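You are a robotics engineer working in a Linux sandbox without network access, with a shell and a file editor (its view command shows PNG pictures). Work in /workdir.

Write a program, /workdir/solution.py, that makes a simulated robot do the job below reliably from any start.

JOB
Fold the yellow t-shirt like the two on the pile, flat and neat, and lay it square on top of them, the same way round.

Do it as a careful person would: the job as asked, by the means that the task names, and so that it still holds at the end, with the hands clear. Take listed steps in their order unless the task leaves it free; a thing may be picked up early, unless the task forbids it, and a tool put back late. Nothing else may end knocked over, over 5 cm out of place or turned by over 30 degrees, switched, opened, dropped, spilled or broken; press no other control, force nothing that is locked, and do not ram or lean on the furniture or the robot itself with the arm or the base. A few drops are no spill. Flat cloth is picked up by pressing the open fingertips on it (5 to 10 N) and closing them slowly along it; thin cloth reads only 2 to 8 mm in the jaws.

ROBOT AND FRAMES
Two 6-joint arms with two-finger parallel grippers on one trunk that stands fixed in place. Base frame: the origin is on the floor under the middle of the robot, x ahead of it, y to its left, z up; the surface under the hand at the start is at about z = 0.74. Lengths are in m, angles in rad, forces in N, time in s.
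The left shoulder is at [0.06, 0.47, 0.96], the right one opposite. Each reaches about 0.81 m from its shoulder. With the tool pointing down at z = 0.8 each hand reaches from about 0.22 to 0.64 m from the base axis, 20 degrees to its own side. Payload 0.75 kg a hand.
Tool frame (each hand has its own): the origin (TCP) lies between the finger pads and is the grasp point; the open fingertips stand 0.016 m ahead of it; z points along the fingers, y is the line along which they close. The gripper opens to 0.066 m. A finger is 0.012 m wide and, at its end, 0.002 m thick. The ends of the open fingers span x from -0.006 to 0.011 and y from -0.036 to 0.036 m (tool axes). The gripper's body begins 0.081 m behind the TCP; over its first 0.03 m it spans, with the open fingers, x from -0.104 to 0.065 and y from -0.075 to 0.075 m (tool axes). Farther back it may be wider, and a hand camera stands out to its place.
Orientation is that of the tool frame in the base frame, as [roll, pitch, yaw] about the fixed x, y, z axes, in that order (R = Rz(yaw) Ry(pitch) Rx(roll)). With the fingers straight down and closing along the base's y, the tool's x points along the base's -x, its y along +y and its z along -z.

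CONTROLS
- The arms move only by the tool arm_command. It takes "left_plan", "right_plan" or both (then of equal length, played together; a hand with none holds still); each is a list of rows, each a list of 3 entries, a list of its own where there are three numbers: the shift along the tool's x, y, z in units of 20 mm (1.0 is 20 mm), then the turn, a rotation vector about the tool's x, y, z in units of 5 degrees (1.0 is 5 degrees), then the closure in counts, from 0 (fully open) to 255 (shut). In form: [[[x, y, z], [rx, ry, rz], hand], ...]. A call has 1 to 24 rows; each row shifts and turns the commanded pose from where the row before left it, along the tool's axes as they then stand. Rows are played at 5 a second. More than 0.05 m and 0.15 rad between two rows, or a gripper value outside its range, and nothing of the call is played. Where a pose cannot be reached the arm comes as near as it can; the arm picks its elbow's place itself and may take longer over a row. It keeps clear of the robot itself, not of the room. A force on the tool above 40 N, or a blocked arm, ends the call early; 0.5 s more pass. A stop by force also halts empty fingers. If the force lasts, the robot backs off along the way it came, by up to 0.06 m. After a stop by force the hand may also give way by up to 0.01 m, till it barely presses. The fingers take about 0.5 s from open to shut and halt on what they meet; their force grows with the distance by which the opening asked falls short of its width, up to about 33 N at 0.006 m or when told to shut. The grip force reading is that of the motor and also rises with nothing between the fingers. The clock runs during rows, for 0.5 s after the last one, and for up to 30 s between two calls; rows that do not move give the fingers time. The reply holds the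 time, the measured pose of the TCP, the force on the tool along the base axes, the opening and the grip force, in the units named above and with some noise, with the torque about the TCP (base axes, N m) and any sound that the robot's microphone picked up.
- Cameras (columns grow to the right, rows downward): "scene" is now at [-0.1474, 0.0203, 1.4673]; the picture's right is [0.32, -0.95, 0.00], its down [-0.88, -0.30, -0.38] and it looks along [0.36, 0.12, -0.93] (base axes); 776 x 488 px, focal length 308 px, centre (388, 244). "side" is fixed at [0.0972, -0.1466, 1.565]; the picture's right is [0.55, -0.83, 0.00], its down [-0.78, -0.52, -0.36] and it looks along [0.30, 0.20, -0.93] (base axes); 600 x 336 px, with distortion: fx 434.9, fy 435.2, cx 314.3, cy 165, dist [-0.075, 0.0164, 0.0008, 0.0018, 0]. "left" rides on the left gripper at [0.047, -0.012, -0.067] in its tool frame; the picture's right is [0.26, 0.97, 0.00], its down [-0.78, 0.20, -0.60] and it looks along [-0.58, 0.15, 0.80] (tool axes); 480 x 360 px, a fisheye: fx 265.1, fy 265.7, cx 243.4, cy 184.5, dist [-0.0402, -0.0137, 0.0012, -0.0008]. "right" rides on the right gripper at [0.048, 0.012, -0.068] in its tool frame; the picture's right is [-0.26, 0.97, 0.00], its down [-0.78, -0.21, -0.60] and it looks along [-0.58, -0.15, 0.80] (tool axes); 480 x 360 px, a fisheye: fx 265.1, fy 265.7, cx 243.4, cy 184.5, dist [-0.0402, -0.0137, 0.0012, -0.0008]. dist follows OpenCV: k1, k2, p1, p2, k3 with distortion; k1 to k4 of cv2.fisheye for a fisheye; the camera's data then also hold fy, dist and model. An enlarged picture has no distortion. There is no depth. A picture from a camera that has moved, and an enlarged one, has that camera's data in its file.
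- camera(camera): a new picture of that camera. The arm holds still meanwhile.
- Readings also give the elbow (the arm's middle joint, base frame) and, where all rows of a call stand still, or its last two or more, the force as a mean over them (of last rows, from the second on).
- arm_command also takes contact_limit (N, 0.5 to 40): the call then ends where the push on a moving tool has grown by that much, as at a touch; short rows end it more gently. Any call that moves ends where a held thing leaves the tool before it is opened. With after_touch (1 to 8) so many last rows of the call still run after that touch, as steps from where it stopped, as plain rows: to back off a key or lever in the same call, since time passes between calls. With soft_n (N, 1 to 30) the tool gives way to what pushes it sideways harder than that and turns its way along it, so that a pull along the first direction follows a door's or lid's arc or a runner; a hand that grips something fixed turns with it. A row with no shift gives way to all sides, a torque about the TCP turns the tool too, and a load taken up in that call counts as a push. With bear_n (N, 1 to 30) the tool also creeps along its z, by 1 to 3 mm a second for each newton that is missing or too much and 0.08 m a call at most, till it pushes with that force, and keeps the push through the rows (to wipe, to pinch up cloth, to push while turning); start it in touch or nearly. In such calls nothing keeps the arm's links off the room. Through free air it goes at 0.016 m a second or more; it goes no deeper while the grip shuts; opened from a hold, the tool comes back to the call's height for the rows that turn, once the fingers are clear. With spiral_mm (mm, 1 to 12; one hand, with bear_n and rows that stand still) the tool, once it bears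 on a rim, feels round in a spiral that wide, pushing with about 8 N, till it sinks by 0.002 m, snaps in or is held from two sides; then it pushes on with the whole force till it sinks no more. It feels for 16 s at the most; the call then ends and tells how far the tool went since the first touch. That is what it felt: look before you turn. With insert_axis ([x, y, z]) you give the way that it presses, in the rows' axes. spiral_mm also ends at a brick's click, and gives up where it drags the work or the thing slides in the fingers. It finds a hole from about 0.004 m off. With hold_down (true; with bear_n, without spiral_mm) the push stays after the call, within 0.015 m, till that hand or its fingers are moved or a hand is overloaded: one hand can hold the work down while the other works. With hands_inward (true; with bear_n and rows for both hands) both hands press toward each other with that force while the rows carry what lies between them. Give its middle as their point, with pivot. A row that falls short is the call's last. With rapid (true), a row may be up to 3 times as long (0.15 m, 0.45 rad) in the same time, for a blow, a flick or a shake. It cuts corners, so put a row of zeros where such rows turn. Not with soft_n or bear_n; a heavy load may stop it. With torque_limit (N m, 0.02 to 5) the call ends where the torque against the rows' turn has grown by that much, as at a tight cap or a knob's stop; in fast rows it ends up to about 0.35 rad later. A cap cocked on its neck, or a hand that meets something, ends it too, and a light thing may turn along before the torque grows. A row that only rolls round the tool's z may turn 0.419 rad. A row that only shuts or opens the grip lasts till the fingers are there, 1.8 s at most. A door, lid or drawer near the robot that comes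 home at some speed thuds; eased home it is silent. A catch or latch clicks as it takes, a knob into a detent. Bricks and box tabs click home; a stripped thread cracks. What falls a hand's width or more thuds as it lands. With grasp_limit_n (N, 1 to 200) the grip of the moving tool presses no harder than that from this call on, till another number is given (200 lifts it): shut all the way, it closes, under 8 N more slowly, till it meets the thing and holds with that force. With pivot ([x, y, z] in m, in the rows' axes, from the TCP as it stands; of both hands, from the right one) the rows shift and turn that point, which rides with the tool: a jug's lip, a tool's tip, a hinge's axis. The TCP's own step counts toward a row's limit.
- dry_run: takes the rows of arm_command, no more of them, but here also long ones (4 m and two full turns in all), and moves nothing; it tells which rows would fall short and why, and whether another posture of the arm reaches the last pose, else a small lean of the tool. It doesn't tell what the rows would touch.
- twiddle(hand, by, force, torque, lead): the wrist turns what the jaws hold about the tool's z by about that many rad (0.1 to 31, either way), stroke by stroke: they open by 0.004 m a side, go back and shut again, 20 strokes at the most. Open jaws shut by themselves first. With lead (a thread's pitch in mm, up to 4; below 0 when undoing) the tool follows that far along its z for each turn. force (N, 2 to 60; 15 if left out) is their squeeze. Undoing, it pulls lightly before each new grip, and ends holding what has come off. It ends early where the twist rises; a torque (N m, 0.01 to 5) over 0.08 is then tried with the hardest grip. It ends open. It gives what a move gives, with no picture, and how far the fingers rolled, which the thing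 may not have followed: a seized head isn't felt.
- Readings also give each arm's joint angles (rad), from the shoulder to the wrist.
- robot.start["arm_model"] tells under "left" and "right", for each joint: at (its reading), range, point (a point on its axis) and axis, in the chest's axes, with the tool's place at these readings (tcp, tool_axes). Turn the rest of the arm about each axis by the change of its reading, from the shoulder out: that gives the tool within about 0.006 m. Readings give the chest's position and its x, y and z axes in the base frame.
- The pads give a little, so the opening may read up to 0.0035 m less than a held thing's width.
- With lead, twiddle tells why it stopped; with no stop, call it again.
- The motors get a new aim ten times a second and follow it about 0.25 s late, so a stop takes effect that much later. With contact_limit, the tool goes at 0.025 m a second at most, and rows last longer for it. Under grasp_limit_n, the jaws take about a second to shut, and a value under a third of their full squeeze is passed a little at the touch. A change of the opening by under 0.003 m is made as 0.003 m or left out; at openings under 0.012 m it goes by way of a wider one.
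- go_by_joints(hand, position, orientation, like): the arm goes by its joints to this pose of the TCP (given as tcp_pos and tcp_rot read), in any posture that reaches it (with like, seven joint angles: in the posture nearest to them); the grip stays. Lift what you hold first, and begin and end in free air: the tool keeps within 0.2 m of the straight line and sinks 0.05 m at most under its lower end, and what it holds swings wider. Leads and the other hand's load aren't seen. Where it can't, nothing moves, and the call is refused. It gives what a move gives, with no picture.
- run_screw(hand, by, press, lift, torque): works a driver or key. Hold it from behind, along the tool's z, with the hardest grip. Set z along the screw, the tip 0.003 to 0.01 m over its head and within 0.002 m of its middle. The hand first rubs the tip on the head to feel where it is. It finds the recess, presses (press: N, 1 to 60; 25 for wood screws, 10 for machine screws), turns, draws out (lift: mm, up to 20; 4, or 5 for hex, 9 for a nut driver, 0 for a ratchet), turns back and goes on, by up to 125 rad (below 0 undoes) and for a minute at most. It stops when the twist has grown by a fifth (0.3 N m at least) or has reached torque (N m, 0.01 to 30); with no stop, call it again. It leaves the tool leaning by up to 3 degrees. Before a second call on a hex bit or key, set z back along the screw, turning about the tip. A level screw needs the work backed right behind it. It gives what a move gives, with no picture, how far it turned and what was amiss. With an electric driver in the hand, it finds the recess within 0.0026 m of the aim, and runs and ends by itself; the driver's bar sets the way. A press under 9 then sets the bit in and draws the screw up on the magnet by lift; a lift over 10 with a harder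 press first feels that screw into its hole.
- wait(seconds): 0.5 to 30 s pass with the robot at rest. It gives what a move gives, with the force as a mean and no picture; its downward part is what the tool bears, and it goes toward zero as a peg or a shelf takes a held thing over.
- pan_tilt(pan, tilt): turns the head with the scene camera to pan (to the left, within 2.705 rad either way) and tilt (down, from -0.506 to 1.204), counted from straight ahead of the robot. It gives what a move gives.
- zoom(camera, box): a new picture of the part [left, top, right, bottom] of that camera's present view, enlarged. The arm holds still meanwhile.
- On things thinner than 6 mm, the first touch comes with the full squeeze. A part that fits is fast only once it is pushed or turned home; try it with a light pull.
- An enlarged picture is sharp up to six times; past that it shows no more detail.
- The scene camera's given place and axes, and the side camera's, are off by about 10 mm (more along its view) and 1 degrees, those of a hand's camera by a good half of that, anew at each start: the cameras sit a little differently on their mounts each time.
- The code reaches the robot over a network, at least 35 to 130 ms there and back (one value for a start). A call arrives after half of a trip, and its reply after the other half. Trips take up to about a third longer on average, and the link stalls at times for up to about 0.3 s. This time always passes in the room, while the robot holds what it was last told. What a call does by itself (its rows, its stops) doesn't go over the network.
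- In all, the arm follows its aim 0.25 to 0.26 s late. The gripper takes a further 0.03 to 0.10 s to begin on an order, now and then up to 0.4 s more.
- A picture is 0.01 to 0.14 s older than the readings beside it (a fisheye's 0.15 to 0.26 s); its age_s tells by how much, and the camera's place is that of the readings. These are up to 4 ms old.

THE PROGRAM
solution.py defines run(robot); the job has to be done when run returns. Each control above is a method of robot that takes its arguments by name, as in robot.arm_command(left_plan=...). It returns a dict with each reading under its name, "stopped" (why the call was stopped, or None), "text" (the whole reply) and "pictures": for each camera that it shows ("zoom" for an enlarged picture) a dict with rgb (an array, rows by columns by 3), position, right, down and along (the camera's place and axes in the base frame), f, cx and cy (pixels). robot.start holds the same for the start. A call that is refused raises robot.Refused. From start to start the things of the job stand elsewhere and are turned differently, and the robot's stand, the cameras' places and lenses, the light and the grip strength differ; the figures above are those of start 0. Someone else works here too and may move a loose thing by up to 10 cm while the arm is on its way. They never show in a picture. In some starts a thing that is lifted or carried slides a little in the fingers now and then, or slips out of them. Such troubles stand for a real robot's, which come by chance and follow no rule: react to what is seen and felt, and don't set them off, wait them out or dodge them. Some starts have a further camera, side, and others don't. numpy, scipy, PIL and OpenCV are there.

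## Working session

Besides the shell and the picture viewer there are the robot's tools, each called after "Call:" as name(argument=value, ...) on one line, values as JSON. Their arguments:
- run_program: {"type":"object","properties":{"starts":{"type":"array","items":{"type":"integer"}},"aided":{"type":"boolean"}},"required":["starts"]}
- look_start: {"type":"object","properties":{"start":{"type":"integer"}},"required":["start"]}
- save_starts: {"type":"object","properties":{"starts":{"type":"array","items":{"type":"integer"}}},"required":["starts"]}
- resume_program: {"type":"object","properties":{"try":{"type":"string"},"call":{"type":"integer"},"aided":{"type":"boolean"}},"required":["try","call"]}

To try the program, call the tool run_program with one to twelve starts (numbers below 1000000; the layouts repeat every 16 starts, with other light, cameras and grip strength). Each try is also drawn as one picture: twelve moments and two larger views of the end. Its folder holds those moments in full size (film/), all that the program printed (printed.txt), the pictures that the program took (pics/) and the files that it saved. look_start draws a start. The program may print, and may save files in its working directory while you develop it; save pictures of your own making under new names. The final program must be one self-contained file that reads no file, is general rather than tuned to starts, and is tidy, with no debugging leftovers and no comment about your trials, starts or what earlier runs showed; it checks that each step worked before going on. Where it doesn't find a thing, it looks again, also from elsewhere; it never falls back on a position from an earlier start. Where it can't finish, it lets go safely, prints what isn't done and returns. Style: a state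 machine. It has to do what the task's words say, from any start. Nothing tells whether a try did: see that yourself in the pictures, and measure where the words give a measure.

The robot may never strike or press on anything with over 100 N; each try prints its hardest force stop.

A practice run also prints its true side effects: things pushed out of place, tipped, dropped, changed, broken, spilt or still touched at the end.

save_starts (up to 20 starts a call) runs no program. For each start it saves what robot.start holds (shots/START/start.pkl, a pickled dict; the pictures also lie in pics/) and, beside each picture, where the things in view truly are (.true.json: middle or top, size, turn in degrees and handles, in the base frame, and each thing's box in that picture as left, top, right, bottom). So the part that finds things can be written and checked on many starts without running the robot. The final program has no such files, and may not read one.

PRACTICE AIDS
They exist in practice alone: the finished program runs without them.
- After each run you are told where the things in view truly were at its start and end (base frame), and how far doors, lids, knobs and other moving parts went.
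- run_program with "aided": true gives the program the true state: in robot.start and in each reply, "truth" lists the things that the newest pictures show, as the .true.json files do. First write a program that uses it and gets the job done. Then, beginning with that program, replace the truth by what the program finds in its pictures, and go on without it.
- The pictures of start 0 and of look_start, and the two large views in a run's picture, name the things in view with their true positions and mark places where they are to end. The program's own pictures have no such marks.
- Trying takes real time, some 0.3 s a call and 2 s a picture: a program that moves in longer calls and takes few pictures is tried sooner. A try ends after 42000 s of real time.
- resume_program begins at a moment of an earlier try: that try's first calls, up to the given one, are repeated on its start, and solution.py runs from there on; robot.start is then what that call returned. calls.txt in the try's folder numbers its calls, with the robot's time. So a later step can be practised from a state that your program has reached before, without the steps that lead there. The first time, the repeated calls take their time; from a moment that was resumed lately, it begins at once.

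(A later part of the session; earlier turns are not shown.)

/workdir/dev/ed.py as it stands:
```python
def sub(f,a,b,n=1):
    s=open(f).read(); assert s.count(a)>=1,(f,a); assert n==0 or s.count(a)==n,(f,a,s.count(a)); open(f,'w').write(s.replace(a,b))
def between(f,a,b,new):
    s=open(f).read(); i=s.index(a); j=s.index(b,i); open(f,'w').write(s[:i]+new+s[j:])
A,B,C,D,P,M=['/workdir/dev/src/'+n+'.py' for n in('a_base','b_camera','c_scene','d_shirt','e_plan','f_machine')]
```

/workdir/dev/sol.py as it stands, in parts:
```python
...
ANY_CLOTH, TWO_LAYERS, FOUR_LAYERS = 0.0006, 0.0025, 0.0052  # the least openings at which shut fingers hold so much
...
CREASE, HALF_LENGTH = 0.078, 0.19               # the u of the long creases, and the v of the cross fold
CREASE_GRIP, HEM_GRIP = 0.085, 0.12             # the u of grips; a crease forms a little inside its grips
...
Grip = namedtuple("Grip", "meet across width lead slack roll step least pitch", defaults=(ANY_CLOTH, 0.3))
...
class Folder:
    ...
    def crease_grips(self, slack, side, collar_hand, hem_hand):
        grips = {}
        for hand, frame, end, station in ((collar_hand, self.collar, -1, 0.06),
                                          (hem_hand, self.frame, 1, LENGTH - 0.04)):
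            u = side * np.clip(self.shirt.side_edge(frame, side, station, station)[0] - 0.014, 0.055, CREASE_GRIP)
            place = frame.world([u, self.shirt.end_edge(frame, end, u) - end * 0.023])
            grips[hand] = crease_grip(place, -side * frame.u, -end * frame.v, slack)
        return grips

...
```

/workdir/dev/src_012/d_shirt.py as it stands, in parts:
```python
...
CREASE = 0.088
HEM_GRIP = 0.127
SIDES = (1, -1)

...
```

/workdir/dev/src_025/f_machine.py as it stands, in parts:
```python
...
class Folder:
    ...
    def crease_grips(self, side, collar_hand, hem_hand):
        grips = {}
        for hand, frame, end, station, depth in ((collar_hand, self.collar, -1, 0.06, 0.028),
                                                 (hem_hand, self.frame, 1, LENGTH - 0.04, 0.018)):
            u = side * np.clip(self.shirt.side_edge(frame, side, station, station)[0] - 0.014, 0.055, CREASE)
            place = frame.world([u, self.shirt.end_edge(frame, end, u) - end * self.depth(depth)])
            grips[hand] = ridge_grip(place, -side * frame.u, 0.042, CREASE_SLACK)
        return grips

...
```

```bash
cd /workdir/dev; cat src/d_shirt.py src/e_plan.py
```

```text
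# ---------------------------------------------------------------- the shirt

# Its pattern, in a Frame whose origin lies between the collar's tips.
HALF_WIDTH, LENGTH, ARMPIT = 0.145, 0.385, 0.16
COLLAR_TIP = 0.047
SHOULDER_END = np.array([0.115, 0.04])
SLEEVE_END = np.array([0.2, 0.13])
UPPER_HALF = np.array([[0.0, 0.004], [COLLAR_TIP, -0.002], [0.06, 0.011], [0.14, 0.048], [0.22, 0.097], [0.182, 0.166]])
SLEEVE_AXIS = 0.5
CREASE, HALF_LENGTH = 0.078, 0.19               # the u of the long creases, and the v of the cross fold
CREASE_GRIP, HEM_GRIP = 0.085, 0.12             # the u of grips; a crease forms a little inside its grips
PRINT_OFFSET = -0.006                           # the u of the print's middle
SIDES = (1, -1)

Match = namedtuple("Match", "frame score")


def pattern_of(halves):
    """Points along the outline with their outward normals, from each side's lines of corners.

    The lines are given as for the side with positive u, and run from the collar toward the hem.
    """
    points, normals = [], []
    for side, lines in halves.items():
        for line in lines:
            for start, end in zip(line, line[1:]):
                way = np.subtract(end, start)
                count = max(round(np.linalg.norm(way) / 0.008), 1)
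                points += [(start + way * (i + 0.5) / count) * [side, 1] for i in range(count)]
                normals += [-left_of(unit(way)) * [side, 1]] * count
    return np.array(points), np.array(normals)


HEM_PATTERN = pattern_of({side: [[(HALF_WIDTH, LENGTH - 0.12), (HALF_WIDTH, LENGTH), (0.0, LENGTH)]] for side in SIDES})
UPPER_PATTERN = pattern_of({side: [UPPER_HALF] for side in SIDES})


def find_print(plan, outline):
    """The blue of the print on the shirt's chest: blue patches that lie within the yellow outline's hull."""
    hull = plan.fill(cv2.convexHull(outline.astype(np.float32))[:, 0])
    inner = cv2.erode(hull.astype(np.uint8), disc(0.006 / plan.cell))
    labels, count = ndimage.label(blue_mask(plan))
    shares = ndimage.mean(inner, labels, np.arange(1, count + 1)) if count else []
    return np.isin(labels, np.flatnonzero(np.asarray(shares) > 0.5) + 1).astype(np.uint8)


def from_line(values):
    """How far evenly spaced values lie from the straight line that most of them follow."""
    slope, offset = siegelslopes(values)
    return values - offset - slope * np.arange(len(values))


class Shirt:
    """The yellow shirt as one picture shows it."""

    def __init__(self, plan):
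        self.plan = plan
        yellow = yellow_mask(plan)
        outline = plan.world(largest_contour(yellow))
        if area_of(outline) < 0.005:
            raise NotFound("the yellow shirt is not in view")
        motif = find_print(plan, outline)
        self.shows_print = motif.sum() * plan.cell ** 2 > 1e-4
        self.print_centre = plan.xy[motif > 0].mean(0) if self.shows_print else np.zeros(2)
        near = cv2.dilate(motif, disc(0.02 / plan.cell))
        outline = plan.world(largest_contour(
            yellow | near & cv2.morphologyEx(yellow | motif, cv2.MORPH_CLOSE, disc(0.02 / plan.cell))))
        self.area = area_of(outline)
        self.mask = plan.fill(outline)
        self.outline = resampled(outline)
        self.centre = plan.xy[self.mask].mean(0)
        self.distance = plan.cell * (ndimage.distance_transform_edt(~self.mask)
                                     - ndimage.distance_transform_edt(self.mask))

    def _fit(self, pattern, poses, slack):
        """For each pose of a pattern, the share of its points that lie on an edge facing their way."""
        v = np.stack([np.cos(poses[:, 2]), np.sin(poses[:, 2])], -1)[:, None]
        u = v[..., ::-1] * [-1, 1]
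        points = poses[:, None, :2] + pattern[0][:, :1] * u + pattern[0][:, 1:] * v
        normals = pattern[1][:, :1] * u + pattern[1][:, 1:] * v
        outer, inner = (self.plan.read(self.distance, points + normals * step) for step in (0.003, -0.003))
        misfit = np.hypot((outer + inner) / 2, 2 * np.minimum(outer - inner - 0.003, 0))
        return np.exp(-(misfit / slack) ** 2).mean(1)

    def match(self, pattern):
        """The frame in which a pattern fits the outline best."""
        middle = pattern[0].mean(0)
        pattern = (pattern[0] - middle, pattern[1])
        normals = outward_normals(self.outline, 8)[::2]
        poses = []
        for point, normal in zip(pattern[0][::3], pattern[1][::3]):
            angles = np.arctan2(normals[:, 1], normals[:, 0]) - angle_of(normal[::-1])
            v = heading(angles).T
            poses.append(np.column_stack([self.outline[::2] - point[0] * v[:, ::-1] * [-1, 1] - point[1] * v, angles]))
        poses = np.vstack(poses)
        steps = np.stack(np.meshgrid(*[np.arange(-2, 3)] * 3), -1).reshape(-1, 3)
        matches = []
        for pose in poses[np.argsort(-self._fit(pattern, poses, 0.012))[:12]]:
            for size in (0.004, 0.002, 0.0007):
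                tried = pose + steps * [size, size, 8 * size]
                shares = self._fit(pattern, tried, 0.008)
                pose = tried[shares.argmax()]
            frame = Frame(pose[:2], heading(pose[2]))
            matches.append(Match(Frame(frame.world(-middle), frame.v), shares.max()))
        return max(matches, key=lambda match: match.score)

    def collar(self, axis):
        """The frame between the collar's two tips, near the top of another frame's axis, and how far they stand out."""
        points = axis.local(self.outline)
        bulge = ((self.outline - (np.roll(self.outline, 6, 0) + np.roll(self.outline, -6, 0)) / 2)
                 * outward_normals(self.outline, 6)).sum(1)
        aside, down = np.abs(points[:, 0]), points[:, 1]
        near = np.flatnonzero((down < down[aside < 0.07].min() + 0.03) & (aside < 0.1))
        first, second = (a.ravel() for a in np.meshgrid(near, near))
        apart, middle = points[second] - points[first], (points[first] + points[second]) / 2
        fits = (np.abs(apart - [2 * COLLAR_TIP, 0.0]) < [0.017, 0.022]).all(1) & (np.abs(middle[:, 0]) < 0.04)
        scores = fits * np.sqrt(np.maximum(bulge[first], 0) * np.maximum(bulge[second], 0))
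        return Match(Frame(axis.world(middle[scores.argmax()]), axis.v), scores.max())

    def side_edge(self, frame, side, low, high):
        """How far out the outline lies on one side, at stations along the shirt."""
        u, v = frame.local(self.outline).T
        return np.array([np.max(side * u[np.abs(v - station) < 0.005], initial=-1.0)
                         for station in np.arange(low, high + 1e-6, 0.01)])

    def end_edge(self, frame, end, u):
        """Where the outline crosses the line u, at the collar's end (-1) or the hem's (1)."""
        across, v = frame.local(self.outline).T
        return end * np.max(end * v[np.abs(across - u) < 0.003], initial=-1.0)

    def far_ends(self):
        """The two points of a heap that lie farthest apart, the nearer first, each with the way it sticks out.

        On the side away from the camera the outline is that of raised cloth, which truly lies nearer.
        """
        camera = self.plan.view.position
        slant = (self.outline - camera[:2]) / (camera[2] - TABLE_Z)
        facing = (outward_normals(self.outline, 8) * slant).sum(1) / np.linalg.norm(slant, axis=1)
        points = self.outline - slant * (0.028 * np.maximum(facing, 0) ** 1.5)[:, None]
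        gaps = np.linalg.norm(points[:, None] - points, axis=-1)
        ends = sorted(np.unravel_index(gaps.argmax(), gaps.shape), key=lambda i: points[i, 0])
        return [(points[i], self.way_out(self.outline[i])) for i in ends]

    def way_out(self, end):
        """The way in which the cloth sticks out at a point of its outline."""
        cloth = self.plan.xy[self.mask]
        return unit(end - cloth[np.linalg.norm(cloth - end, axis=1) < 0.04].mean(0))

    def sleeve_end(self, frame, side):
        """The middle of what lies farthest out along one sleeve."""
        points = frame.local(self.outline)
        extent = points @ [side * np.cos(SLEEVE_AXIS), np.sin(SLEEVE_AXIS)] - (points[:, 1] > ARMPIT + 0.05)
        return self.tip_by(extent - 3 * np.maximum(HALF_WIDTH + 0.01 - side * points[:, 0], 0))

    def tip_by(self, extent):
        """The middle of the piece of the outline whose points have the greatest extent."""
        near = np.linalg.norm(self.outline - self.outline[extent.argmax()], axis=1) < 0.07
        return self.outline[near & (extent > extent.max() - 0.008)].mean(0)

    def widest_points(self, frame):
        """Where the shirt reaches out farthest to each side."""
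        return [self.tip_by(side * frame.local(self.outline)[:, 0]) for side in SIDES]

    def sleeve_ends(self, hem):
        """The ends of both sleeves, found by the hem's frame or else by the pattern of the shirt's top; or none."""
        if hem:
            ends = self.widest_points(hem)
            return ends if np.abs(hem.local(ends)[:, 0]).min() > HALF_WIDTH + 0.021 else []
        frame, score = self.match(UPPER_PATTERN)
        log(f"   upper {score:.2f}")  #D
        return [self.sleeve_end(frame, side) for side in SIDES] if score > 0.6 and self.area > 0.05 else []

    def limb_ends(self):
        """The ends of two narrow parts that stick far out of a heap; or none."""
        extent = self.plan.read(self.plan.cell * ndimage.distance_transform_edt(self.distance > -0.048), self.outline)
        other = extent * (np.linalg.norm(self.outline - self.tip_by(extent), axis=1) > 0.2)
        return [self.tip_by(extent), self.tip_by(other)] if other.max() > 0.09 and self.area > 0.04 else []

    def neighbouring_corners(self, choose):
        """Of a shirt laid down from a diagonal: the corner that hung lowest, and one end chosen by its distance."""
        ends = [end for end, _ in self.far_ends()]
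        right, left = sorted(ends, key=lambda end: end[1])
        aside = (self.outline - right) @ left_of(unit(left - right))
        corner = self.tip_by(aside)
        return [corner, choose(ends, key=lambda end: np.linalg.norm(end - corner))] if aside.max() > 0.07 else []

    def has_moved(self, plan):
        """Whether a newer picture, with the hands in it, shows yellow cloth where there was none."""
        lit = plan.rgb[..., 1] > 0.45 * np.median(self.plan.rgb[self.mask, 1])
        seen = plan.xy[(yellow_mask(plan) > 0) & lit]
        return (self.plan.read(self.distance, seen) > 0.008).sum() * plan.cell ** 2 > 0.0006
# ---------------------------------------------------------------- planning

# The hands' way as (v, height) when they lay the shirt open: its body goes down away from the robot,
# then they draw back, which turns the collar out from under it.
LAY_OPEN = [(-0.3, 0.31), (-0.23, 0.25), (0.05, 0.125), (0.03, 0.085), (-0.035, 0.02)]
# Their way as (u, height) when they hold a crease: out to the other crease, and back over what is laid.
TUCK = [(0.06, 0.33), (0.055, 0.295), (-0.094, 0.157), (-0.064, 0.117), (0.01, 0.05), (0.038, 0.032), (0.055, 0.02)]
TUCK_TURN = 4                                   # the first waypoint after the other crease has formed
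TUCK_EXTRA = np.array([0.01, -0.002])           # how much more cloth lies between the creases at the collar and the hem
# Their way as (u, height) when they hold a strip's edge and lay its other side open.
UNFOLD = [(-0.2, 0.34), (-0.22, 0.3), (0.04, 0.045)]
# Their way as (v, height) over the pile's middle when they hold the strip by its fold.
STACK = [(-0.117, 0.223), (-0.117, 0.188), (-0.115, 0.163), (-0.091, 0.14), (0.035, 0.05), (0.06, 0.028)]
STACK_TOUCH = 2                                 # the first waypoint at which the shirt touches the pile
RIDGE = 0.065                                   # the v of the ridge that these grips leave
CREASE_SPAN, CREASE_MIDDLE = 0.325, 0.208       # distance and middle (v) of the two grips on a crease
CREASE_SLACK, FOLD_SLACK = 0.5, 0.3

# The fingers come down width apart along across, with their middle lead beyond the point meet on
# which they shut. The hand may turn by slack from that; roll lowers the finger on the across side.
# Where they then hold less than least, they try again one step farther into the cloth.
Grip = namedtuple("Grip", "meet across width lead slack roll step least pitch", defaults=(ANY_CLOTH, 0.3))
Posture = namedtuple("Posture", "cost place rot")


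def edge_grip(edge, out, depth):
    """One finger stays on the cloth while the other sweeps the edge up against it."""
    width = depth + 0.018
    return Grip(edge - out * depth, out, width, width / 2, 0.9, 0.1, -0.005 * out)


def end_grip(end, out, depth):
    """The fingers come down on both sides of something that sticks out, leaning away from the folds behind it."""
    return Grip(end - out * depth, left_of(out), 0.03 + depth, 0.006, 0.9, 0.0, -0.007 * out, pitch=0.55)


def crease_grip(middle, across, inward, slack):
    """Both fingers come down on the cloth and gather a ridge of its front and back."""
    return Grip(middle, across, 0.042, 0.006, slack, 0.0, 0.002 * inward, TWO_LAYERS)


def loose_grip(middle, along, inward):
    """Both fingers come down on the cloth and gather it, whichever way suits the hand."""
    return Grip(middle, along, 0.042, 0.0, 1.3, 0.0, 0.003 * inward)


def fold_grip(middle, along, inward):
    """Both fingers come down on the strip and gather a ridge across it, with the side that is tucked under."""
    return Grip(middle, along, 0.058, 0.006, FOLD_SLACK, 0.0, 0.004 * inward, FOUR_LAYERS)


def postures_for(hand, grip, pile):
    """The postures in which a hand can make a grip, best first."""
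    turn, flip, pitch = (a.ravel() for a in np.meshgrid(
        np.linspace(-grip.slack, grip.slack, 9), [-1, 1], np.arange(0.1, STEEPEST_PITCH + 0.01, 0.1)))
    across = angle_of(grip.across) + turn
    yaw = across + flip * np.pi / 2
    rot = Rotation.from_euler("ZYX", np.column_stack([yaw, np.pi - pitch, -flip * grip.roll]))
    place = grip.meet + grip.lead * heading(across).T
    tip = np.column_stack([place, np.full(len(place), TABLE_Z + grip.width / 2 * np.sin(grip.roll))])
    margin = np.minimum(reach_margin(hand, tip, rot), reach_margin(hand, at(grip.meet, 0.0), rot))
    fingers = [[0, side * grip.width / 2, z] for side in SIDES for z in (0, -0.02)]
    hull = tip[:, None] + np.vstack([HAND_HULL, fingers]) @ rot.as_matrix().transpose(0, 2, 1)
    in_pile = np.minimum(depth_in(pile.corners(0.018), hull), TABLE_Z + PILE_HEIGHT + 0.012 - hull[..., 2])
    away = np.abs(wrap(yaw - azimuth(hand, grip.meet)))
    cost = (turn / grip.slack) ** 2 + 2 * (pitch - grip.pitch) ** 2 + 0.3 * away + 40 * np.maximum(0.02 - margin, 0)
    cost += 150 * np.maximum(in_pile.max(1), 0)
    clear = (in_pile.max(1) < 0.004) & (depth_in_deck(hull) < 0)
    clear &= hull[:, :len(HAND_HULL), 2].min(1) > TABLE_Z + 0.008
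    usable = np.flatnonzero((margin > 0.002) & clear & (away < 1.6))
    return [Posture(cost[i], place[i], rot[int(i)]) for i in usable[np.argsort(cost[usable])]]


def cost_of(postures):
    return sum(posture.cost for posture in postures)


def choose_postures(grips, pile):
    """The best postures for a grip by each hand that keep the arms apart; none where there are none."""
    options = [postures_for(hand, grip, pile) for hand, grip in grips.items()]
    for room, choice in itertools.product((0.064, 0.055), sorted(itertools.product(*options), key=cost_of)):
        poses = {hand: (at(posture.place, 0.0), posture.rot) for hand, posture in zip(grips, choice)}
        if len(poses) == 1 or hands_gap(*poses.values()) > 0.012 and forearms_gap(poses) > room:
            return dict(zip(grips, choice))
    return {}


def sides_for(along):
    """For each hand, the side of a frame with this direction that lies toward it."""
    return dict(zip(HANDS, SIDES if along[0] > 0 else SIDES[::-1]))


class Spots:
    """Ways in which a frame could lie on the table, to be rated together."""

    def __init__(self, table, pile, origins, turns):
        self.table, self.pile, self.origin = table, pile, np.atleast_2d(origins)
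        self.v = heading(np.atleast_1d(turns)).T
        self.sides = sides_for(self.v.mean(0))
        self.pile_shift = np.zeros(2)
        self.cost = 0.06 * np.abs(wrap(np.atleast_1d(turns), np.pi))

    @classmethod
    def everywhere(cls, table, pile, direction):
        turns = direction + np.radians(np.arange(-50, 51, 5))
        x, y, turn = (a.ravel() for a in np.meshgrid(np.arange(0.2, 0.75, 0.01), np.arange(-0.3, 0.4, 0.01), turns))
        return cls(table, pile, np.column_stack([x, y]), turn)

    def world(self, u, v):
        return self.origin + u * self.v[:, ::-1] * [-1, 1] + v * self.v

    def want(self, margin, enough, weight=1.0):
        """A margin costs a little under enough, and much under zero."""
        self.cost += weight * (np.maximum(enough - margin, 0) + 10 * np.maximum(-margin, 0))

    def on_table(self, u, v, inside=0.0, weight=1.0):
        self.want(depth_in(self.table, self.world(u, v)) - inside, 0.02, weight)

    def off_pile(self, points):
        corners = self.pile.corners(0.015)
        corners = cv2.convexHull(np.float32(np.vstack([corners, corners + self.pile_shift])))[:, 0]
        self.want(-np.max([depth_in(corners, self.world(u, v)) for u, v in points], 0), 0.02, 2.0)

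    def before_deck(self, u, v, room):
        self.want(self.world(u, v)[:, 0] - DECK_X - room, 0.02)

    def in_reach(self, hands, points, weight=1.0):
        """One of the hands is to reach all the points, each given as (u, v, height)."""
        margins = [[best_margin(hand, self.world(u, v), height) for u, v, height in points] for hand in hands]
        self.want(np.min(margins, 1).max(0) - 0.005, 0.04, weight)

    def pinch_margin(self, hand, u, v, turns, slack):
        """The reach to spare for a pinch in which the fingers point within slack of one of these turns from v."""
        way = self.world(u, v) - SHOULDER[hand][:2]
        margins = []
        for turn, pitch in itertools.product(turns, (0.5, STEEPEST_PITCH)):
            yaw = angle_of(self.v.T) + turn
            yaw += np.clip(wrap(angle_of(way.T) - yaw), -slack, slack)
            wrist = way + WRIST[2] * np.sin(pitch) * heading(yaw).T
            height = TABLE_Z - WRIST[2] * np.cos(pitch) - SHOULDER[hand][2]
            margins.append(wrist_range(height) - np.linalg.norm(wrist, axis=1))
        return np.max(margins, 0) - 0.005

    def best(self):
        index = self.cost.argmin()
        return Frame(self.origin[index], self.v[index])


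def laying_margin(frame):
    """The reach that the hands have to spare when they lay the shirt on a pile with this frame."""
    return min(best_margin(hand, frame.world([side * 0.06, v]), PILE_HEIGHT + height) - 0.004
               for hand, side in sides_for(frame.v).items() for v, height in STACK)


def fetching_shift(table, pile):
    """The shortest slide along the pile's cross axis that brings it well within the reach of both hands."""
    if laying_margin(pile.frame) > 0.004:
        return np.zeros(2)
    for enough, way in itertools.product((0.03, 0.01, 0.0, -0.01, -0.02), sorted(np.arange(-0.3, 0.3, 0.005), key=abs)):
        shift = way * pile.frame.u
        on_table = depth_in(table, pile.corners() + shift).min() > -0.02
        if on_table and laying_margin(Frame(pile.frame.origin + shift, pile.frame.v)) > enough:
            return shift
    raise GiveUp("the pile cannot be slid to where both hands reach it, so the shirt is not on it")


def strip_spot(table, pile, side, collar_hand, hem_hand):
    """Where the shirt is to lie with its sides tucked under, its collar away from the robot."""
    spots = Spots.everywhere(table, pile, np.pi)
    spots.pile_shift = fetching_shift(table, pile)
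    for edge in SIDES:
        spots.on_table(edge * (CREASE + 0.02), 0.0, 0.005)
        spots.on_table(edge * CREASE, LENGTH, -0.01)
        spots.off_pile([(edge * (CREASE + 0.04), v) for v in np.linspace(0.0, LENGTH, 8)])
        spots.before_deck(edge * CREASE, LENGTH, 0.065)
    for hand, end in ((collar_hand, -1), (hem_hand, 1)):
        v = CREASE_MIDDLE + end * (CREASE_SPAN / 2 + 0.015)
        spots.in_reach([hand], [(side * u, v, height) for u, height in TUCK])
    for hand, edge in spots.sides.items():
        spots.want(spots.pinch_margin(hand, edge * 0.06, HALF_LENGTH, [-edge * np.pi / 2], FOLD_SLACK), 0.03)
        spots.off_pile([(edge * (CREASE + 0.06), HALF_LENGTH)])
    return spots.best(), spots.cost.min()


def unfolding_spot(table, pile, side, collar_hand, hem_hand):
    """Where a strip is to lie when it is laid down from one edge, so that its other side lies open."""
    spots = Spots.everywhere(table, pile, np.pi)
    for u, v in ((CREASE, 0.0), (CREASE, LENGTH - 0.02), (-HALF_WIDTH, 0.04), (-HALF_WIDTH, LENGTH - 0.02)):
        spots.on_table(side * u, v)
    spots.off_pile([(-side * SLEEVE_END[0], SLEEVE_END[1])]
                   + [(side * u, v) for u in (CREASE + 0.03, -HALF_WIDTH) for v in np.linspace(0.0, LENGTH, 8)])
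    spots.before_deck(-side * CREASE, LENGTH, 0.115)
    for hand, end in ((collar_hand, -1), (hem_hand, 1)):
        v = CREASE_MIDDLE + end * CREASE_SPAN / 2
        spots.in_reach([hand], [(side * u, v, height) for u, height in UNFOLD], 0.5)
        spots.want(spots.pinch_margin(hand, -side * CREASE, v, [np.pi], CREASE_SLACK) - 0.01, 0.05, 0.7)
    return spots.best(), spots.cost.min()


def hem_spot(table, pile):
    """Where the shirt is to lie, its collar away from the robot, when it is laid down from its hem."""
    spots = Spots.everywhere(table, pile, np.pi)
    for hand, side in spots.sides.items():
        spots.on_table(side * SHOULDER_END[0], SHOULDER_END[1], 0.01)
        spots.on_table(side * HALF_WIDTH, LENGTH, 0.015)
        spots.off_pile([(side * SLEEVE_END[0], SLEEVE_END[1])]
                       + [(side * u, v) for u in (0.05, HALF_WIDTH) for v in np.linspace(0.05, LENGTH, 7)])
        spots.before_deck(side * CREASE, 0.0, 0.06)
        spots.before_deck(side * HALF_WIDTH, LENGTH, 0.07)
        spots.in_reach([hand], [(side * HEM_GRIP, 0.0, 0.39), (side * HEM_GRIP, LENGTH - 0.025, 0.015)])
    return spots.best()


def opening_spot(table, pile, span):
    """Where two hands, span apart, are to end when they lay the shirt away from the robot.

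    From there they are to reach one of its creases, the hand on the pile's side at the hem.
    """
    spots = Spots.everywhere(table, pile, 0.0)
    pile_side = np.sign(pile.frame.origin[1])
    spots.cost += np.abs(spots.origin - [0.53, -0.1 * pile_side]) @ [0.3, 0.1]
    for hand, side in spots.sides.items():
        spots.on_table(side * span / 2, 0.0, -0.015)
        spots.on_table(side * HALF_WIDTH, -0.24, 0.0, 0.3)
        spots.off_pile([(side * (span / 2 + 0.04), 0.0)]
                       + [(side * u, v) for u in (0.05, HALF_WIDTH) for v in np.linspace(-0.26, 0.03, 6)])
        spots.before_deck(side * HALF_WIDTH, -0.29, 0.02)
        spots.in_reach([hand], [(side * span / 2, 0.0, 0.02), (side * span / 2, -0.31, 0.3)])
    margins = [[spots.pinch_margin(hand, crease * CREASE, -0.17 if side == pile_side else 0.07, [0.0], CREASE_SLACK)
                for hand, side in spots.sides.items()] for crease in SIDES]
    spots.want(np.min(margins, 1).max(0) - 0.01, 0.05, 0.7)
    return spots.best()
```

```bash
cd /workdir/dev; cat src/b_camera.py src/c_scene.py src/z_debug.py; cat x_e.py x_var.py x_run.py x_par.py build.py
```

```text
# ---------------------------------------------------------------- camera

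class View:
    """A picture with its camera, whose place and axes carry the correction found for them."""

    def __init__(self, picture, correction=np.zeros(6)):
        self.picture = picture
        self.rgb = picture["rgb"]
        self.position = np.asarray(picture["position"]) + correction[:3]
        axes = np.array([picture["right"], picture["down"], picture["along"]], float)
        self.axes = Rotation.from_rotvec(correction[3:]).apply(axes)
        self.focal = picture["f"]
        self.centre = np.array([picture["cx"], picture["cy"]])

    def pixel(self, points):
        seen = (np.asarray(points) - self.position) @ self.axes.T
        return self.centre + self.focal * seen[..., :2] / seen[..., 2:]

    def pixels_per_metre(self, point):
        return self.focal / ((point - self.position) @ self.axes[2])

    def ray(self, pixels):
        return self.axes[2] + (np.asarray(pixels) - self.centre) / self.focal @ self.axes[:2]

    def place(self, pixels, height):
        """Where pixels lie on the level that is so high over the table."""
        ray = self.ray(pixels)
        return self.position[:2] + ray[..., :2] * (TABLE_Z + height - self.position[2]) / ray[..., 2:]

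    def sample(self, points):
        """The colours at a grid of points; black where the picture does not reach."""
        pixels = self.pixel(points).astype(np.float32)
        return cv2.remap(self.rgb, pixels[..., 0], pixels[..., 1], cv2.INTER_LINEAR)


class Plan:
    """A picture redrawn as seen from straight above, on one level over the table."""

    def __init__(self, view, centre, half, cell, height=0.005):
        self.view, self.centre, self.cell = view, np.asarray(centre, float), cell
        self.count = int(half / cell)
        steps = (self.count - np.arange(2 * self.count)) * cell
        self.xy = np.stack(np.meshgrid(centre[0] + steps, centre[1] + steps, indexing="ij"), -1)
        self.rgb = view.sample(np.dstack([self.xy, np.full(self.xy.shape[:2], TABLE_Z + height)]))

    def world(self, pixels):
        return self.centre + (self.count - np.asarray(pixels)[..., ::-1]) * self.cell

    def pixel(self, xy):
        return (self.count - (np.asarray(xy)[..., :2] - self.centre) / self.cell)[..., ::-1]

    def read(self, image, xy):
        column, row = np.moveaxis(self.pixel(xy), -1, 0)
        return ndimage.map_coordinates(image, [row, column], order=1, mode="nearest")

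    def fill(self, polygon):
        mask = np.zeros(self.xy.shape[:2], np.uint8)
        return cv2.fillPoly(mask, [np.round(self.pixel(polygon)).astype(np.int32)], 1) > 0


def find_fingertip(view, hand):
    """The pixel of the shut fingers' point, a dark wedge near where the hand is read; or None."""
    cell, reach, radius = 0.0005, 160, 50
    expected = view.pixel(hand.tip)
    ahead = unit(expected - view.pixel(hand.tip - 0.03 * hand.rot.apply(UP)))
    axes = np.array([ahead, left_of(ahead)]) * cell * view.pixels_per_metre(hand.tip)
    grid = np.stack(np.meshgrid(*[np.arange(-reach, reach + 1)] * 2), -1)
    pixels = (expected + grid @ axes).astype(np.float32)
    patch = cv2.remap(view.rgb, pixels[..., 0], pixels[..., 1], cv2.INTER_LINEAR, borderMode=cv2.BORDER_REPLICATE)
    bright = patch.max(2)
    dark = (bright < 0.55 * np.median(bright[:, reach:])).astype(np.uint8)
    outline = largest_contour(cv2.morphologyEx(dark, cv2.MORPH_OPEN, np.ones((3, 3), np.uint8)))
    if not len(outline):
        return None
    dark = cv2.fillPoly(np.zeros(dark.shape, np.float32), [outline], 1.0)
    x, y = np.meshgrid(*[np.arange(-radius, radius + 1)] * 2)
    distance, bearing = np.hypot(x, y), np.degrees(np.abs(np.arctan2(y, x)))
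    inside, around = (distance <= radius) & (bearing > 160), (distance <= radius) & (bearing < 135)
    weights = (inside / inside.sum() - 3 * around / around.sum()) / (0.5 + distance / radius)
    fit = cv2.filter2D(dark, -1, (weights / weights[inside].sum()).astype(np.float32))[radius:-radius, radius:-radius]
    if fit.max() < 0.75:
        return None
    best = max(grid[radius:-radius, radius:-radius][fit >= 0.75], key=lambda place: place[0])
    point = grid[(np.linalg.norm(grid - best, axis=-1) < radius) & (dark > 0)]
    return expected + (point[point[:, 0] >= point[:, 0].max() - 3].mean(0) - [1, 0]) @ axes


def solve_camera(sightings):
    """The camera's correction and each hand's own offset, from four or more sightings that agree; or None.

    A sighting is (hand, tip, picture, pixel).
    """
    def misfit(x, used):
        errors = []
        for hand, tip, picture, pixel in used:
            view = View(picture, x[:6])
            offset = x[6:8] if hand == "left" else x[8:]
            errors += list((view.pixel(tip + np.r_[offset, 0]) - pixel) / view.pixels_per_metre(tip) / 0.002)
        return np.r_[errors, x[:3] / 0.012, x[3:6] / 0.02, x[6:] / 0.004]

    for count in range(len(sightings), 3, -1):
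        fit = min((least_squares(misfit, np.zeros(10), x_scale=0.01, args=(used,))
                   for used in itertools.combinations(sightings, count)), key=lambda fit: fit.cost)
        log("   camera", count, fit.x, f"cost {fit.cost:.1f} worst {np.abs(fit.fun[:-10]).max() * 2:.1f} mm")  #D
        if np.abs(fit.fun[:-10]).max() < 2.5 and fit.cost < 20:
            return fit.x[:6], {"left": fit.x[6:8], "right": fit.x[8:]}
    return None
# ---------------------------------------------------------------- what lies on the table

def colour_logs(rgb, blur=0.8):
    return np.log(cv2.GaussianBlur(rgb.astype(np.float32), (0, 0), blur) + 8).transpose(2, 0, 1)


def disc(radius):
    return cv2.getStructuringElement(cv2.MORPH_ELLIPSE, (2 * int(radius) + 1,) * 2)


def largest_contour(mask):
    contours = cv2.findContours(mask.astype(np.uint8), cv2.RETR_EXTERNAL, cv2.CHAIN_APPROX_NONE)[0]
    return max(contours, key=cv2.contourArea)[:, 0] if contours else np.zeros((0, 2), np.int32)


def area_of(outline):
    return cv2.contourArea(outline.astype(np.float32)) if len(outline) > 2 else 0.0


def find_table(plan, inside):
    """The corners of the table around a point: each side is the longest straight edge at which light wood ends."""
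    _, green, blue = colour_logs(plan.rgb, 1.2)
    fall = np.dstack(np.gradient(3 * green - 2 * blue))
    edge = (np.linalg.norm(fall, axis=-1) > 0.06) & (green > np.percentile(green, 75) - 0.8)
    edge &= ndimage.binary_erosion(plan.rgb.any(-1) & (blue_mask(plan) == 0), disc(4))
    points, facing = plan.xy[edge] - inside, angle_of(fall[edge].T)
    turns, marks = np.radians(np.arange(360)), np.arange(0.05, 1.2, plan.cell)
    votes = [np.histogram(points[np.abs(wrap(facing - turn)) < 0.3] @ heading(turn), marks)[0] for turn in turns]
    votes = ndimage.convolve1d(votes, [1, 2, 2, 1], axis=1)
    first = votes.max(1).reshape(4, 90).sum(0).argmax()
    normals, distances = [], []
    for near in (first + 90 * np.arange(4)[:, None] + np.arange(-3, 4)) % 360:
        best = near[votes[near].max(1).argmax()]
        normals.append(heading(turns[best]))
        distances.append(marks[votes[best].argmax() + 1 if votes[best].max() * plan.cell > 1.0 else -1])
    return inside + [np.linalg.solve([normals[i - 1], normals[i]], [distances[i - 1], distances[i]]) for i in range(4)]


def yellow_mask(plan):
    """What is yellower than the table around it, which turns yellowish in strong light; gaps in glare are closed."""
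    red, green, blue = colour_logs(plan.rgb)
    yellow = 2 * green - red - blue
    small = cv2.resize(yellow, None, fx=plan.cell / 0.008, fy=plan.cell / 0.008, interpolation=cv2.INTER_AREA)
    bare = (small < 0.33) & (small > -0.02)
    for _ in range(3):
        weight = cv2.GaussianBlur(bare.astype(np.float32), (0, 0), 5)
        level = cv2.GaussianBlur(small * bare, (0, 0), 5) / (weight + 1e-3)
        bare &= small < level + 0.1
    excess = yellow - cv2.resize(level, yellow.shape[::-1])
    glare = plan.rgb[..., 1] > 248
    mask = cv2.morphologyEx((excess > np.where(glare, 0.17, 0.27)).astype(np.uint8), cv2.MORPH_OPEN, disc(1))
    return mask | glare & cv2.morphologyEx(mask, cv2.MORPH_CLOSE, disc(0.015 / plan.cell))


def blue_mask(plan):
    red, _, blue = colour_logs(plan.rgb)
    return cv2.morphologyEx((blue - red > 0.12).astype(np.uint8), cv2.MORPH_OPEN, disc(1))


def resampled(outline, step=0.003):
    """A closed outline with evenly spaced points, running counter-clockwise."""
    if cv2.contourArea(outline.astype(np.float32), oriented=True) < 0:
        outline = outline[::-1]
    closed = ndimage.gaussian_filter1d(outline, 1.0, axis=0, mode="wrap")
    closed = np.vstack([closed, closed[:1]])
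    run = np.r_[0, np.cumsum(np.linalg.norm(np.diff(closed, axis=0), axis=1))]
    marks = np.arange(0, run[-1], step)
    return np.stack([np.interp(marks, run, column) for column in closed.T], 1)


def outward_normals(outline, span=3):
    tangent = np.roll(outline, -span, axis=0) - np.roll(outline, span, axis=0)
    return np.stack([tangent[:, 1], -tangent[:, 0]], 1) / (np.linalg.norm(tangent, axis=1)[:, None] + 1e-9)


def true_outline(plan, outline, thickness):
    """A thick thing's outline without what its rounded edge hides behind it in a slanted view."""
    normals = outward_normals(outline, 5)
    slant = ((outline - plan.view.position[:2]) * normals).sum(1) / (plan.view.position[2] - TABLE_Z)
    return outline - normals * (thickness / 2 * (np.hypot(1, slant) - 1))[:, None]


def extent_of(outline, frame):
    """The lowest and the highest (u, v) of an outline, without its small bumps."""
    return np.percentile(frame.local(outline), [6, 94], axis=0)


class Box:
    """The rectangle that a folded garment fills; its frame lies in the middle."""

    def __init__(self, outline, along):
        turns = angle_of(along) + np.radians(np.arange(-45, 45, 0.5))
        normals = outward_normals(outline, 6)
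        bearings = np.arctan2(normals[:, 1], normals[:, 0])
        votes = np.exp(-(wrap(bearings - turns[:, None], np.pi / 2) / 0.15) ** 2).sum(1)
        frame = Frame(outline.mean(0), heading(turns[votes.argmax()]))
        low, high = extent_of(outline, frame)
        self.frame = Frame(frame.world((low + high) / 2), frame.v)
        self.size = high - low
        self.outline = outline

    def corners(self, margin=0.0):
        return self.frame.world(np.array([[-1, -1], [1, -1], [1, 1], [-1, 1]]) * (self.size / 2 + margin))


def find_pile(view, centre, half, cell):
    """The top shirt of the pile; its collar is at the end with cut corners and a seam on top."""
    plan = Plan(view, centre, half, cell, 0.75 * PILE_HEIGHT)
    outline = plan.world(largest_contour(blue_mask(plan)))
    if not 0.022 < area_of(outline) < 0.055:
        return None
    outline = true_outline(plan, resampled(outline), PILE_HEIGHT / 2)
    box = Box(outline, [1, 0])
    green = colour_logs(plan.rgb, 0.0015 / cell)[1]
    seams = np.abs(cv2.Laplacian(green, -1))
    inner = plan.fill(box.corners(-0.02))
    gaps = cKDTree(outline).query(box.corners())[0]
    gaps = gaps + np.roll(gaps, -1)
    ends = (box.corners() + np.roll(box.corners(), -1, axis=0)) / 2
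    lines = np.array([seams[inner & (np.linalg.norm(plan.xy - end, axis=-1) < 0.055)].mean() for end in ends])
    log("   pile ends", 1000 * gaps, lines / lines.mean())  #D
    return Box(outline, box.frame.origin - ends[(gaps * lines).argmax()])
import time as _time, os as _os, pickle as _pickle
np.set_printoptions(precision=3, suppress=True, linewidth=200)
_t0 = _time.time(); _logf = open('log.txt', 'a'); _shots = []
def log(*a): print(*a, file=_logf, flush=True)
def log_move(arms, rows):
    r = arms.reading
    log(f"  . t={r['time_s']} real={_time.time()-_t0:.0f} n={len(rows)}", *[f"{h[0]}:{arms.measured(h).tip} lag{np.round(arms.lag(h)*1000).astype(int)} F{np.round(r[h+'_ft_force']).astype(int)} o={r[h+'_opening']*1000:.1f}" for h in rows[0]])
def log_truth(reply, tag=''):
    t = [x for x in reply.get('truth') or [] if 'own_corners' in x]
    if 'PILES' in globals(): log('   piles', [(x['name'][:8], x['centre'], x.get('yaw')) for x in reply.get('truth') or [] if 'own_corners' not in x])
    if t: log('   truth', tag, t[0]['own_corners'], t[0]['neck'], 'open', t[0]['lies_open'], 'top', t[0]['top_z'], 'corners', [c[:2] for c in t[0]['corners']])
    b = [x for x in reply.get('truth') or [] if 'blue' in x['name']]
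    if t and b and np.linalg.norm(np.subtract(t[0]['centre'], b[0]['centre'])) < 0.09:
        f = Frame(b[0]['centre'][:2], -heading(np.radians(b[0]['yaw'] + 90)))
        log('   TRUE on pile: corners', (1000 * f.local(t[0]['corners'])).round().tolist(), 'centre', (1000 * f.local(t[0]['centre'])).round(), 'neck', (1000 * f.local(t[0]['neck'])).round(), 'own', (1000 * f.local(t[0]['own_corners'])).round().tolist(), 'top', t[0]['top_z'], 'pile', b[0]['centre'], b[0]['yaw'])
def keep(rgb, tag='', S=390):
    im = np.ascontiguousarray(rgb[:, :, ::-1]); cv2.imwrite(f'v{len(_shots):02d}_{tag.split(" ")[0]}.jpg', im); k = min(S/im.shape[1], S/im.shape[0])
    im = cv2.resize(im, None, fx=k, fy=k, interpolation=cv2.INTER_AREA)[:S, :S]
    o = np.zeros((S, S, 3), np.uint8); o[:im.shape[0], :im.shape[1]] = im
    cv2.putText(o, f"{len(_shots)} {tag}", (3, 14), 0, .48, (255, 0, 0), 2); _shots.append(o)
    t = _shots + [o*0]*(-len(_shots) % 4)
    cv2.imwrite('mont0.jpg', np.vstack([np.hstack(t[i:i+4]) for i in range(0, len(t), 4)]))
def dump(name, obj): _pickle.dump(obj, open(name + '.pkl', 'wb'))
def start_no():
    import re; return int(re.search(r'start(\d+)', _os.getcwd()).group(1))
class Counted:
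    def __init__(s, r, n=0): s.r = r; s.start = r.start; s.n = n; s.last = r.start; s.Refused = getattr(r, 'Refused', Exception)
    def __getattr__(s, k):
        def f(**kw):
            out = getattr(s.r, k)(**kw); s.n += 1; s.last = out; return out
        return f
def show(m, tag=None):
    P = m.shirt.plan; im = P.rgb.copy()
    if m.pile: cv2.polylines(im, [np.round(P.pixel(m.pile.corners())).astype(np.int32)], True, (255, 0, 0), 1)
    keep(im, tag or m.state_name); log_truth(m.robot.last, 'look')
def checkpoint(m, state):
    m.state_name = state.__name__; n = getattr(m.robot, 'n', 0)
    log(f"STATE {state.__name__} call={n} t={m.arms.reading['time_s']} real={_time.time()-_t0:.0f}")
    def plain(x):
        if isinstance(x, Waypoint): return ('Waypoint', tuple(x))
        if isinstance(x, (Frame, Box, Shirt, Plan, View, Arms)): return (type(x).__name__, {k: plain(v) for k, v in vars(x).items() if k not in ('robot', 'xy')})
        if isinstance(x, dict): return {k: plain(v) for k, v in x.items()}
        return x
    dump(f'ck{n:03d}', {k: plain(v.__name__ if k == 'lookout' else v) for k, v in vars(m).items() if k not in ('robot', 'head_poses', 'choices', 'first')})
def restore(m, path):
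    def rich(x):
        if isinstance(x, tuple) and len(x) == 2 and isinstance(x[0], str):
            if x[0] == 'Waypoint': return Waypoint(*x[1])
            o = object.__new__(globals()[x[0]]); vars(o).update(rich(x[1]))
            if x[0] == 'Plan':
                st = (o.count - np.arange(2*o.count))*o.cell; o.xy = np.stack(np.meshgrid(o.centre[0]+st, o.centre[1]+st, indexing='ij'), -1)
            return o
        if isinstance(x, dict): return {k: rich(v) for k, v in x.items()}
        return x
    vars(m).update(rich(_pickle.load(open(path, 'rb')))); m.arms.robot = m.robot
    if isinstance(getattr(m, 'lookout', 0), str): m.lookout = getattr(m, m.lookout)
    return getattr(m, m.state_name, None)

class Still:
    """answers moves with the present reading, to rebuild the commanded pose after a resume"""
    def __init__(s, r): s.r = r
    def arm_command(s, **k): return s.r
def resumed(robot, run, n, ck=None):
    c = Counted(robot, n); m = Folder(c) if 'left_tcp_pos' in robot.start else None
    if m is None: c.start = c.wait(seconds=.5); m = Folder(c)
    reading = c.start; state = restore(m, f'/workdir/runs/{run}/ck{(n if ck is None else ck):03d}.pkl'); m.arms.reading = reading
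    return m, state
def go(m, state, stop=(), limit=60):
    global checkpoint
    plain, t0 = checkpoint, m.arms.reading['time_s']
    def checkpoint(m, state):
        plain(m, state)
        if state.__name__ in stop or m.arms.reading['time_s'] > t0 + limit: raise KeyboardInterrupt
    m.first = state
    try: m.run()
    except KeyboardInterrupt: pass
    except Exception:
        import traceback; log(traceback.format_exc())

def log_packet(m):
    f = m.pile.frame; S = m.shirt
    log("   packet edges L", (1000 * S.side_edge(f, -1, -0.07, 0.07)[::2]).round(), "R", (1000 * S.side_edge(f, 1, -0.07, 0.07)[::2]).round(), "ends", [[round(1000 * S.end_edge(f, e, u)) for u in (-.06, 0, .06)] for e in (-1, 1)], "print", (1000 * f.local(S.print_centre)).round())
def variant():
    k = int(open('/workdir/tmp/cnt').read()); open('/workdir/tmp/cnt', 'w').write(str(k + 1)); log('VARIANT', k); return k

def hand_views(m, grips):
    if 'HAND_VIEWS' not in globals(): return
    out = {h: (m.robot.camera(camera=h)['pictures'][h], tuple(m.arms.measured(h)), m.arms.offset[h]) for h in grips}
    dump(f'hv{m.robot.n:03d}', dict(views=out, outline=m.shirt.outline, state=m.state_name))
def run(robot):
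    k=variant(); G=globals()
    try:
        m,s=resumed(robot,'072_start183',95)
        go(m,s,('stretch_crease',),45)
    except Exception:
        import traceback; log(traceback.format_exc())
LIMIT=200
VARIANTS={n:{'FORCE_TUCKS':2} for n in (212,213,214,215,216,217)}
_checkpoint=checkpoint
def checkpoint(m,state):
    _checkpoint(m,state)
    t=m.arms.reading['time_s']
    if t>LIMIT and state.__name__ in ('open_heap','hang_by_ends','hang_by_hem','hang_by_crease') or t>LIMIT+70: raise KeyboardInterrupt
def run(robot):
    globals().update(VARIANTS.get(start_no(),{}))
    try: Folder(Counted(robot)).run()
    except BaseException:
        import traceback; log(traceback.format_exc()[-900:])

"""build.py final | dev [extra.py]  -> solution.py ;  lib -> dev/sol.py"""
import sys,glob,re
mode=sys.argv[1]
parts=[open(f).read() for f in sorted(glob.glob('/workdir/dev/src/[a-y]*.py'))]
src='\n\n'.join(parts)
if mode=='final':
    src=''.join(l for l in src.splitlines(True) if not l.rstrip().endswith('#D'))
else:
    src+='\n\n'+open('/workdir/dev/src/z_debug.py').read()
    for f in sys.argv[2:]: src+='\n\n'+open(f).read()
compile(src,'solution.py','exec')
open('/workdir/dev/sol.py' if mode=='lib' else '/workdir/solution.py','w').write(src)
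```

```bash
cd /workdir/dev; cat > /tmp/e.py <<'EOF'
from ed import *
sub(D,'''CREASE_GRIP, HEM_GRIP = 0.085, 0.12             # the u of grips; a crease forms a little inside its grips
''','''HEM_GRIP = 0.12
''')
sub(M,'0.055, CREASE_GRIP)','0.055, CREASE)')
sub(P,'return Grip(middle, along, 0.042, 0.0, 1.3, 0.0, 0.003 * inward)','return Grip(middle, along, 0.042, 0.0, 1.3, 0.0, 0.003 * inward, TWO_LAYERS)')
EOF
PYTHONPATH=. python3 /tmp/e.py; python3 build.py final; cd ..
for s in 215 225 220; do echo == $s; grep -n "STATE\|RETRY\|FAILED\|strip \|side \[" runs/076_start$s/log.txt | sed -n 1,28p; done
```

```text
== 215
1:STATE survey call=0 t=0.0 real=0
7:STATE assess call=8 t=9.2 real=11
12:STATE choose_opening call=12 t=12.9 real=18
14:STATE open_heap call=12 t=12.9 real=18
26:STATE spread call=19 t=23.6 real=183
36:STATE lay_open call=27 t=31.4 real=352
39:STATE assess call=29 t=37.0 real=474
45:STATE hang_by_crease call=33 t=39.7 real=478
57:   RETRY ['right']
66:STATE stretch_crease call=45 t=59.4 real=950
75:STATE tuck_sides call=52 t=67.1 real=1139
78:STATE check_strip call=54 t=73.3 real=1317
82:   strip [0.165 0.373] [0.679 0.076] [-1.     0.009] ends 0.018 0.388
85:   strip collar 0.008858735658388161 [0.016 0.005] print [-0.003  0.1  ]
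88:STATE hang_by_edge call=58 t=78.2 real=1323
99:STATE unfold_side call=64 t=89.6 real=1552
104:STATE check_side call=68 t=100.3 real=1826
108:   side [ 63.  67.  66.  72.  78.  88.  96. 102. 103.  99.  93.  86.  79.] collar 0.00947557207258831 [0.022 0.001] area 0.08366484484440069
109:STATE assess call=72 t=104.7 real=1832
114:STATE choose_opening call=76 t=106.2 real=1835
116:STATE hang_by_ends call=76 t=106.2 real=1835
126:STATE spread call=82 t=116.6 real=1967
132:   FAILED stopped in row 1 (right hand): the held thing left the tool; the commanded pose is now the measured one 
133:STATE recover call=85 t=122.5 real=2113
137:STATE release call=88 t=131.4 real=2302
142:STATE assess call=92 t=137.2 real=2327
147:STATE choose_opening call=96 t=138.2 real=2330
149:STATE open_heap call=96 t=138.2 real=2330
== 225
1:STATE survey call=0 t=0.0 real=0
7:STATE assess call=8 t=8.6 real=14
12:STATE choose_opening call=12 t=11.8 real=21
14:STATE open_heap call=12 t=11.8 real=21
24:STATE spread call=18 t=20.8 real=187
34:STATE lay_open call=26 t=28.5 real=357
37:STATE assess call=28 t=35.1 real=514
43:STATE hang_by_crease call=32 t=38.1 real=520
55:STATE stretch_crease call=38 t=48.7 real=641
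65:STATE tuck_sides call=46 t=57.5 real=860
68:STATE check_strip call=48 t=64.8 real=1061
72:   strip [0.172 0.385] [0.649 0.048] [-1.     0.009] ends 0.012 0.394
75:   strip collar 0.010084950091423003 [-0.023  0.001] print [-0.021  0.108]
78:STATE hang_by_edge call=52 t=69.5 real=1067
90:   RETRY ['left']
98:   RETRY ['left']
106:STATE unfold_side call=68 t=113.6 real=2168
111:STATE check_side call=72 t=124.1 real=2375
115:   side [ 82.  88.  95. 101. 105. 107. 108. 109. 110. 110. 108. 106.  91.] collar 0.011111065897509235 [-0.033  0.013] area 0.08610078155458437
116:STATE assess call=76 t=128.9 real=2380
122:STATE choose_opening call=80 t=130.5 real=2384
123:STATE hang_by_hem call=80 t=130.5 real=2384
124:   FAILED the shirt lies out of reach 
125:STATE draw_in call=80 t=130.5 real=2384
134:   RETRY ['left']
143:   RETRY ['left']
152:   RETRY ['left']
162:STATE recover call=105 t=168.0 real=2911
== 220
1:STATE survey call=0 t=0.0 real=0
7:STATE assess call=8 t=8.5 real=9
12:STATE choose_opening call=12 t=11.6 real=16
14:STATE open_heap call=12 t=11.6 real=16
24:STATE spread call=18 t=20.9 real=167
34:STATE lay_open call=26 t=29.1 real=367
37:STATE assess call=28 t=35.0 real=509
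43:STATE hang_by_crease call=32 t=38.5 real=524
54:   RETRY ['right']
63:   RETRY ['right']
72:   RETRY ['right']
81:STATE stretch_crease call=56 t=75.8 real=1500
92:STATE tuck_sides call=65 t=86.4 real=1740
95:STATE check_strip call=67 t=93.1 real=1892
99:   strip [0.166 0.408] [0.657 0.093] [-1.    -0.009] ends 0.013 0.424
102:   strip collar 0.007102682706415656 [0.012 0.016] print [0.003 0.131]
105:STATE hang_by_edge call=71 t=97.3 real=1899
117:STATE unfold_side call=77 t=118.0 real=2379
122:STATE check_side call=81 t=128.5 real=2587
126:   side [67. 66. 67. 70. 76. 81. 85. 92. 94. 90. 79. 66. 65.] collar 0.0 [ 0.032 -0.024] area 0.05810000086724776
127:STATE assess call=85 t=133.1 real=2594
132:STATE choose_opening call=89 t=134.7 real=2597
134:STATE hang_by_ends call=89 t=134.7 real=2597
135:   FAILED the shirt lies out of reach 
136:STATE draw_in call=89 t=134.7 real=2597
145:STATE recover call=95 t=145.7 real=2680
149:STATE release call=98 t=152.8 real=2795
154:STATE assess call=102 t=159.0 real=2837
```

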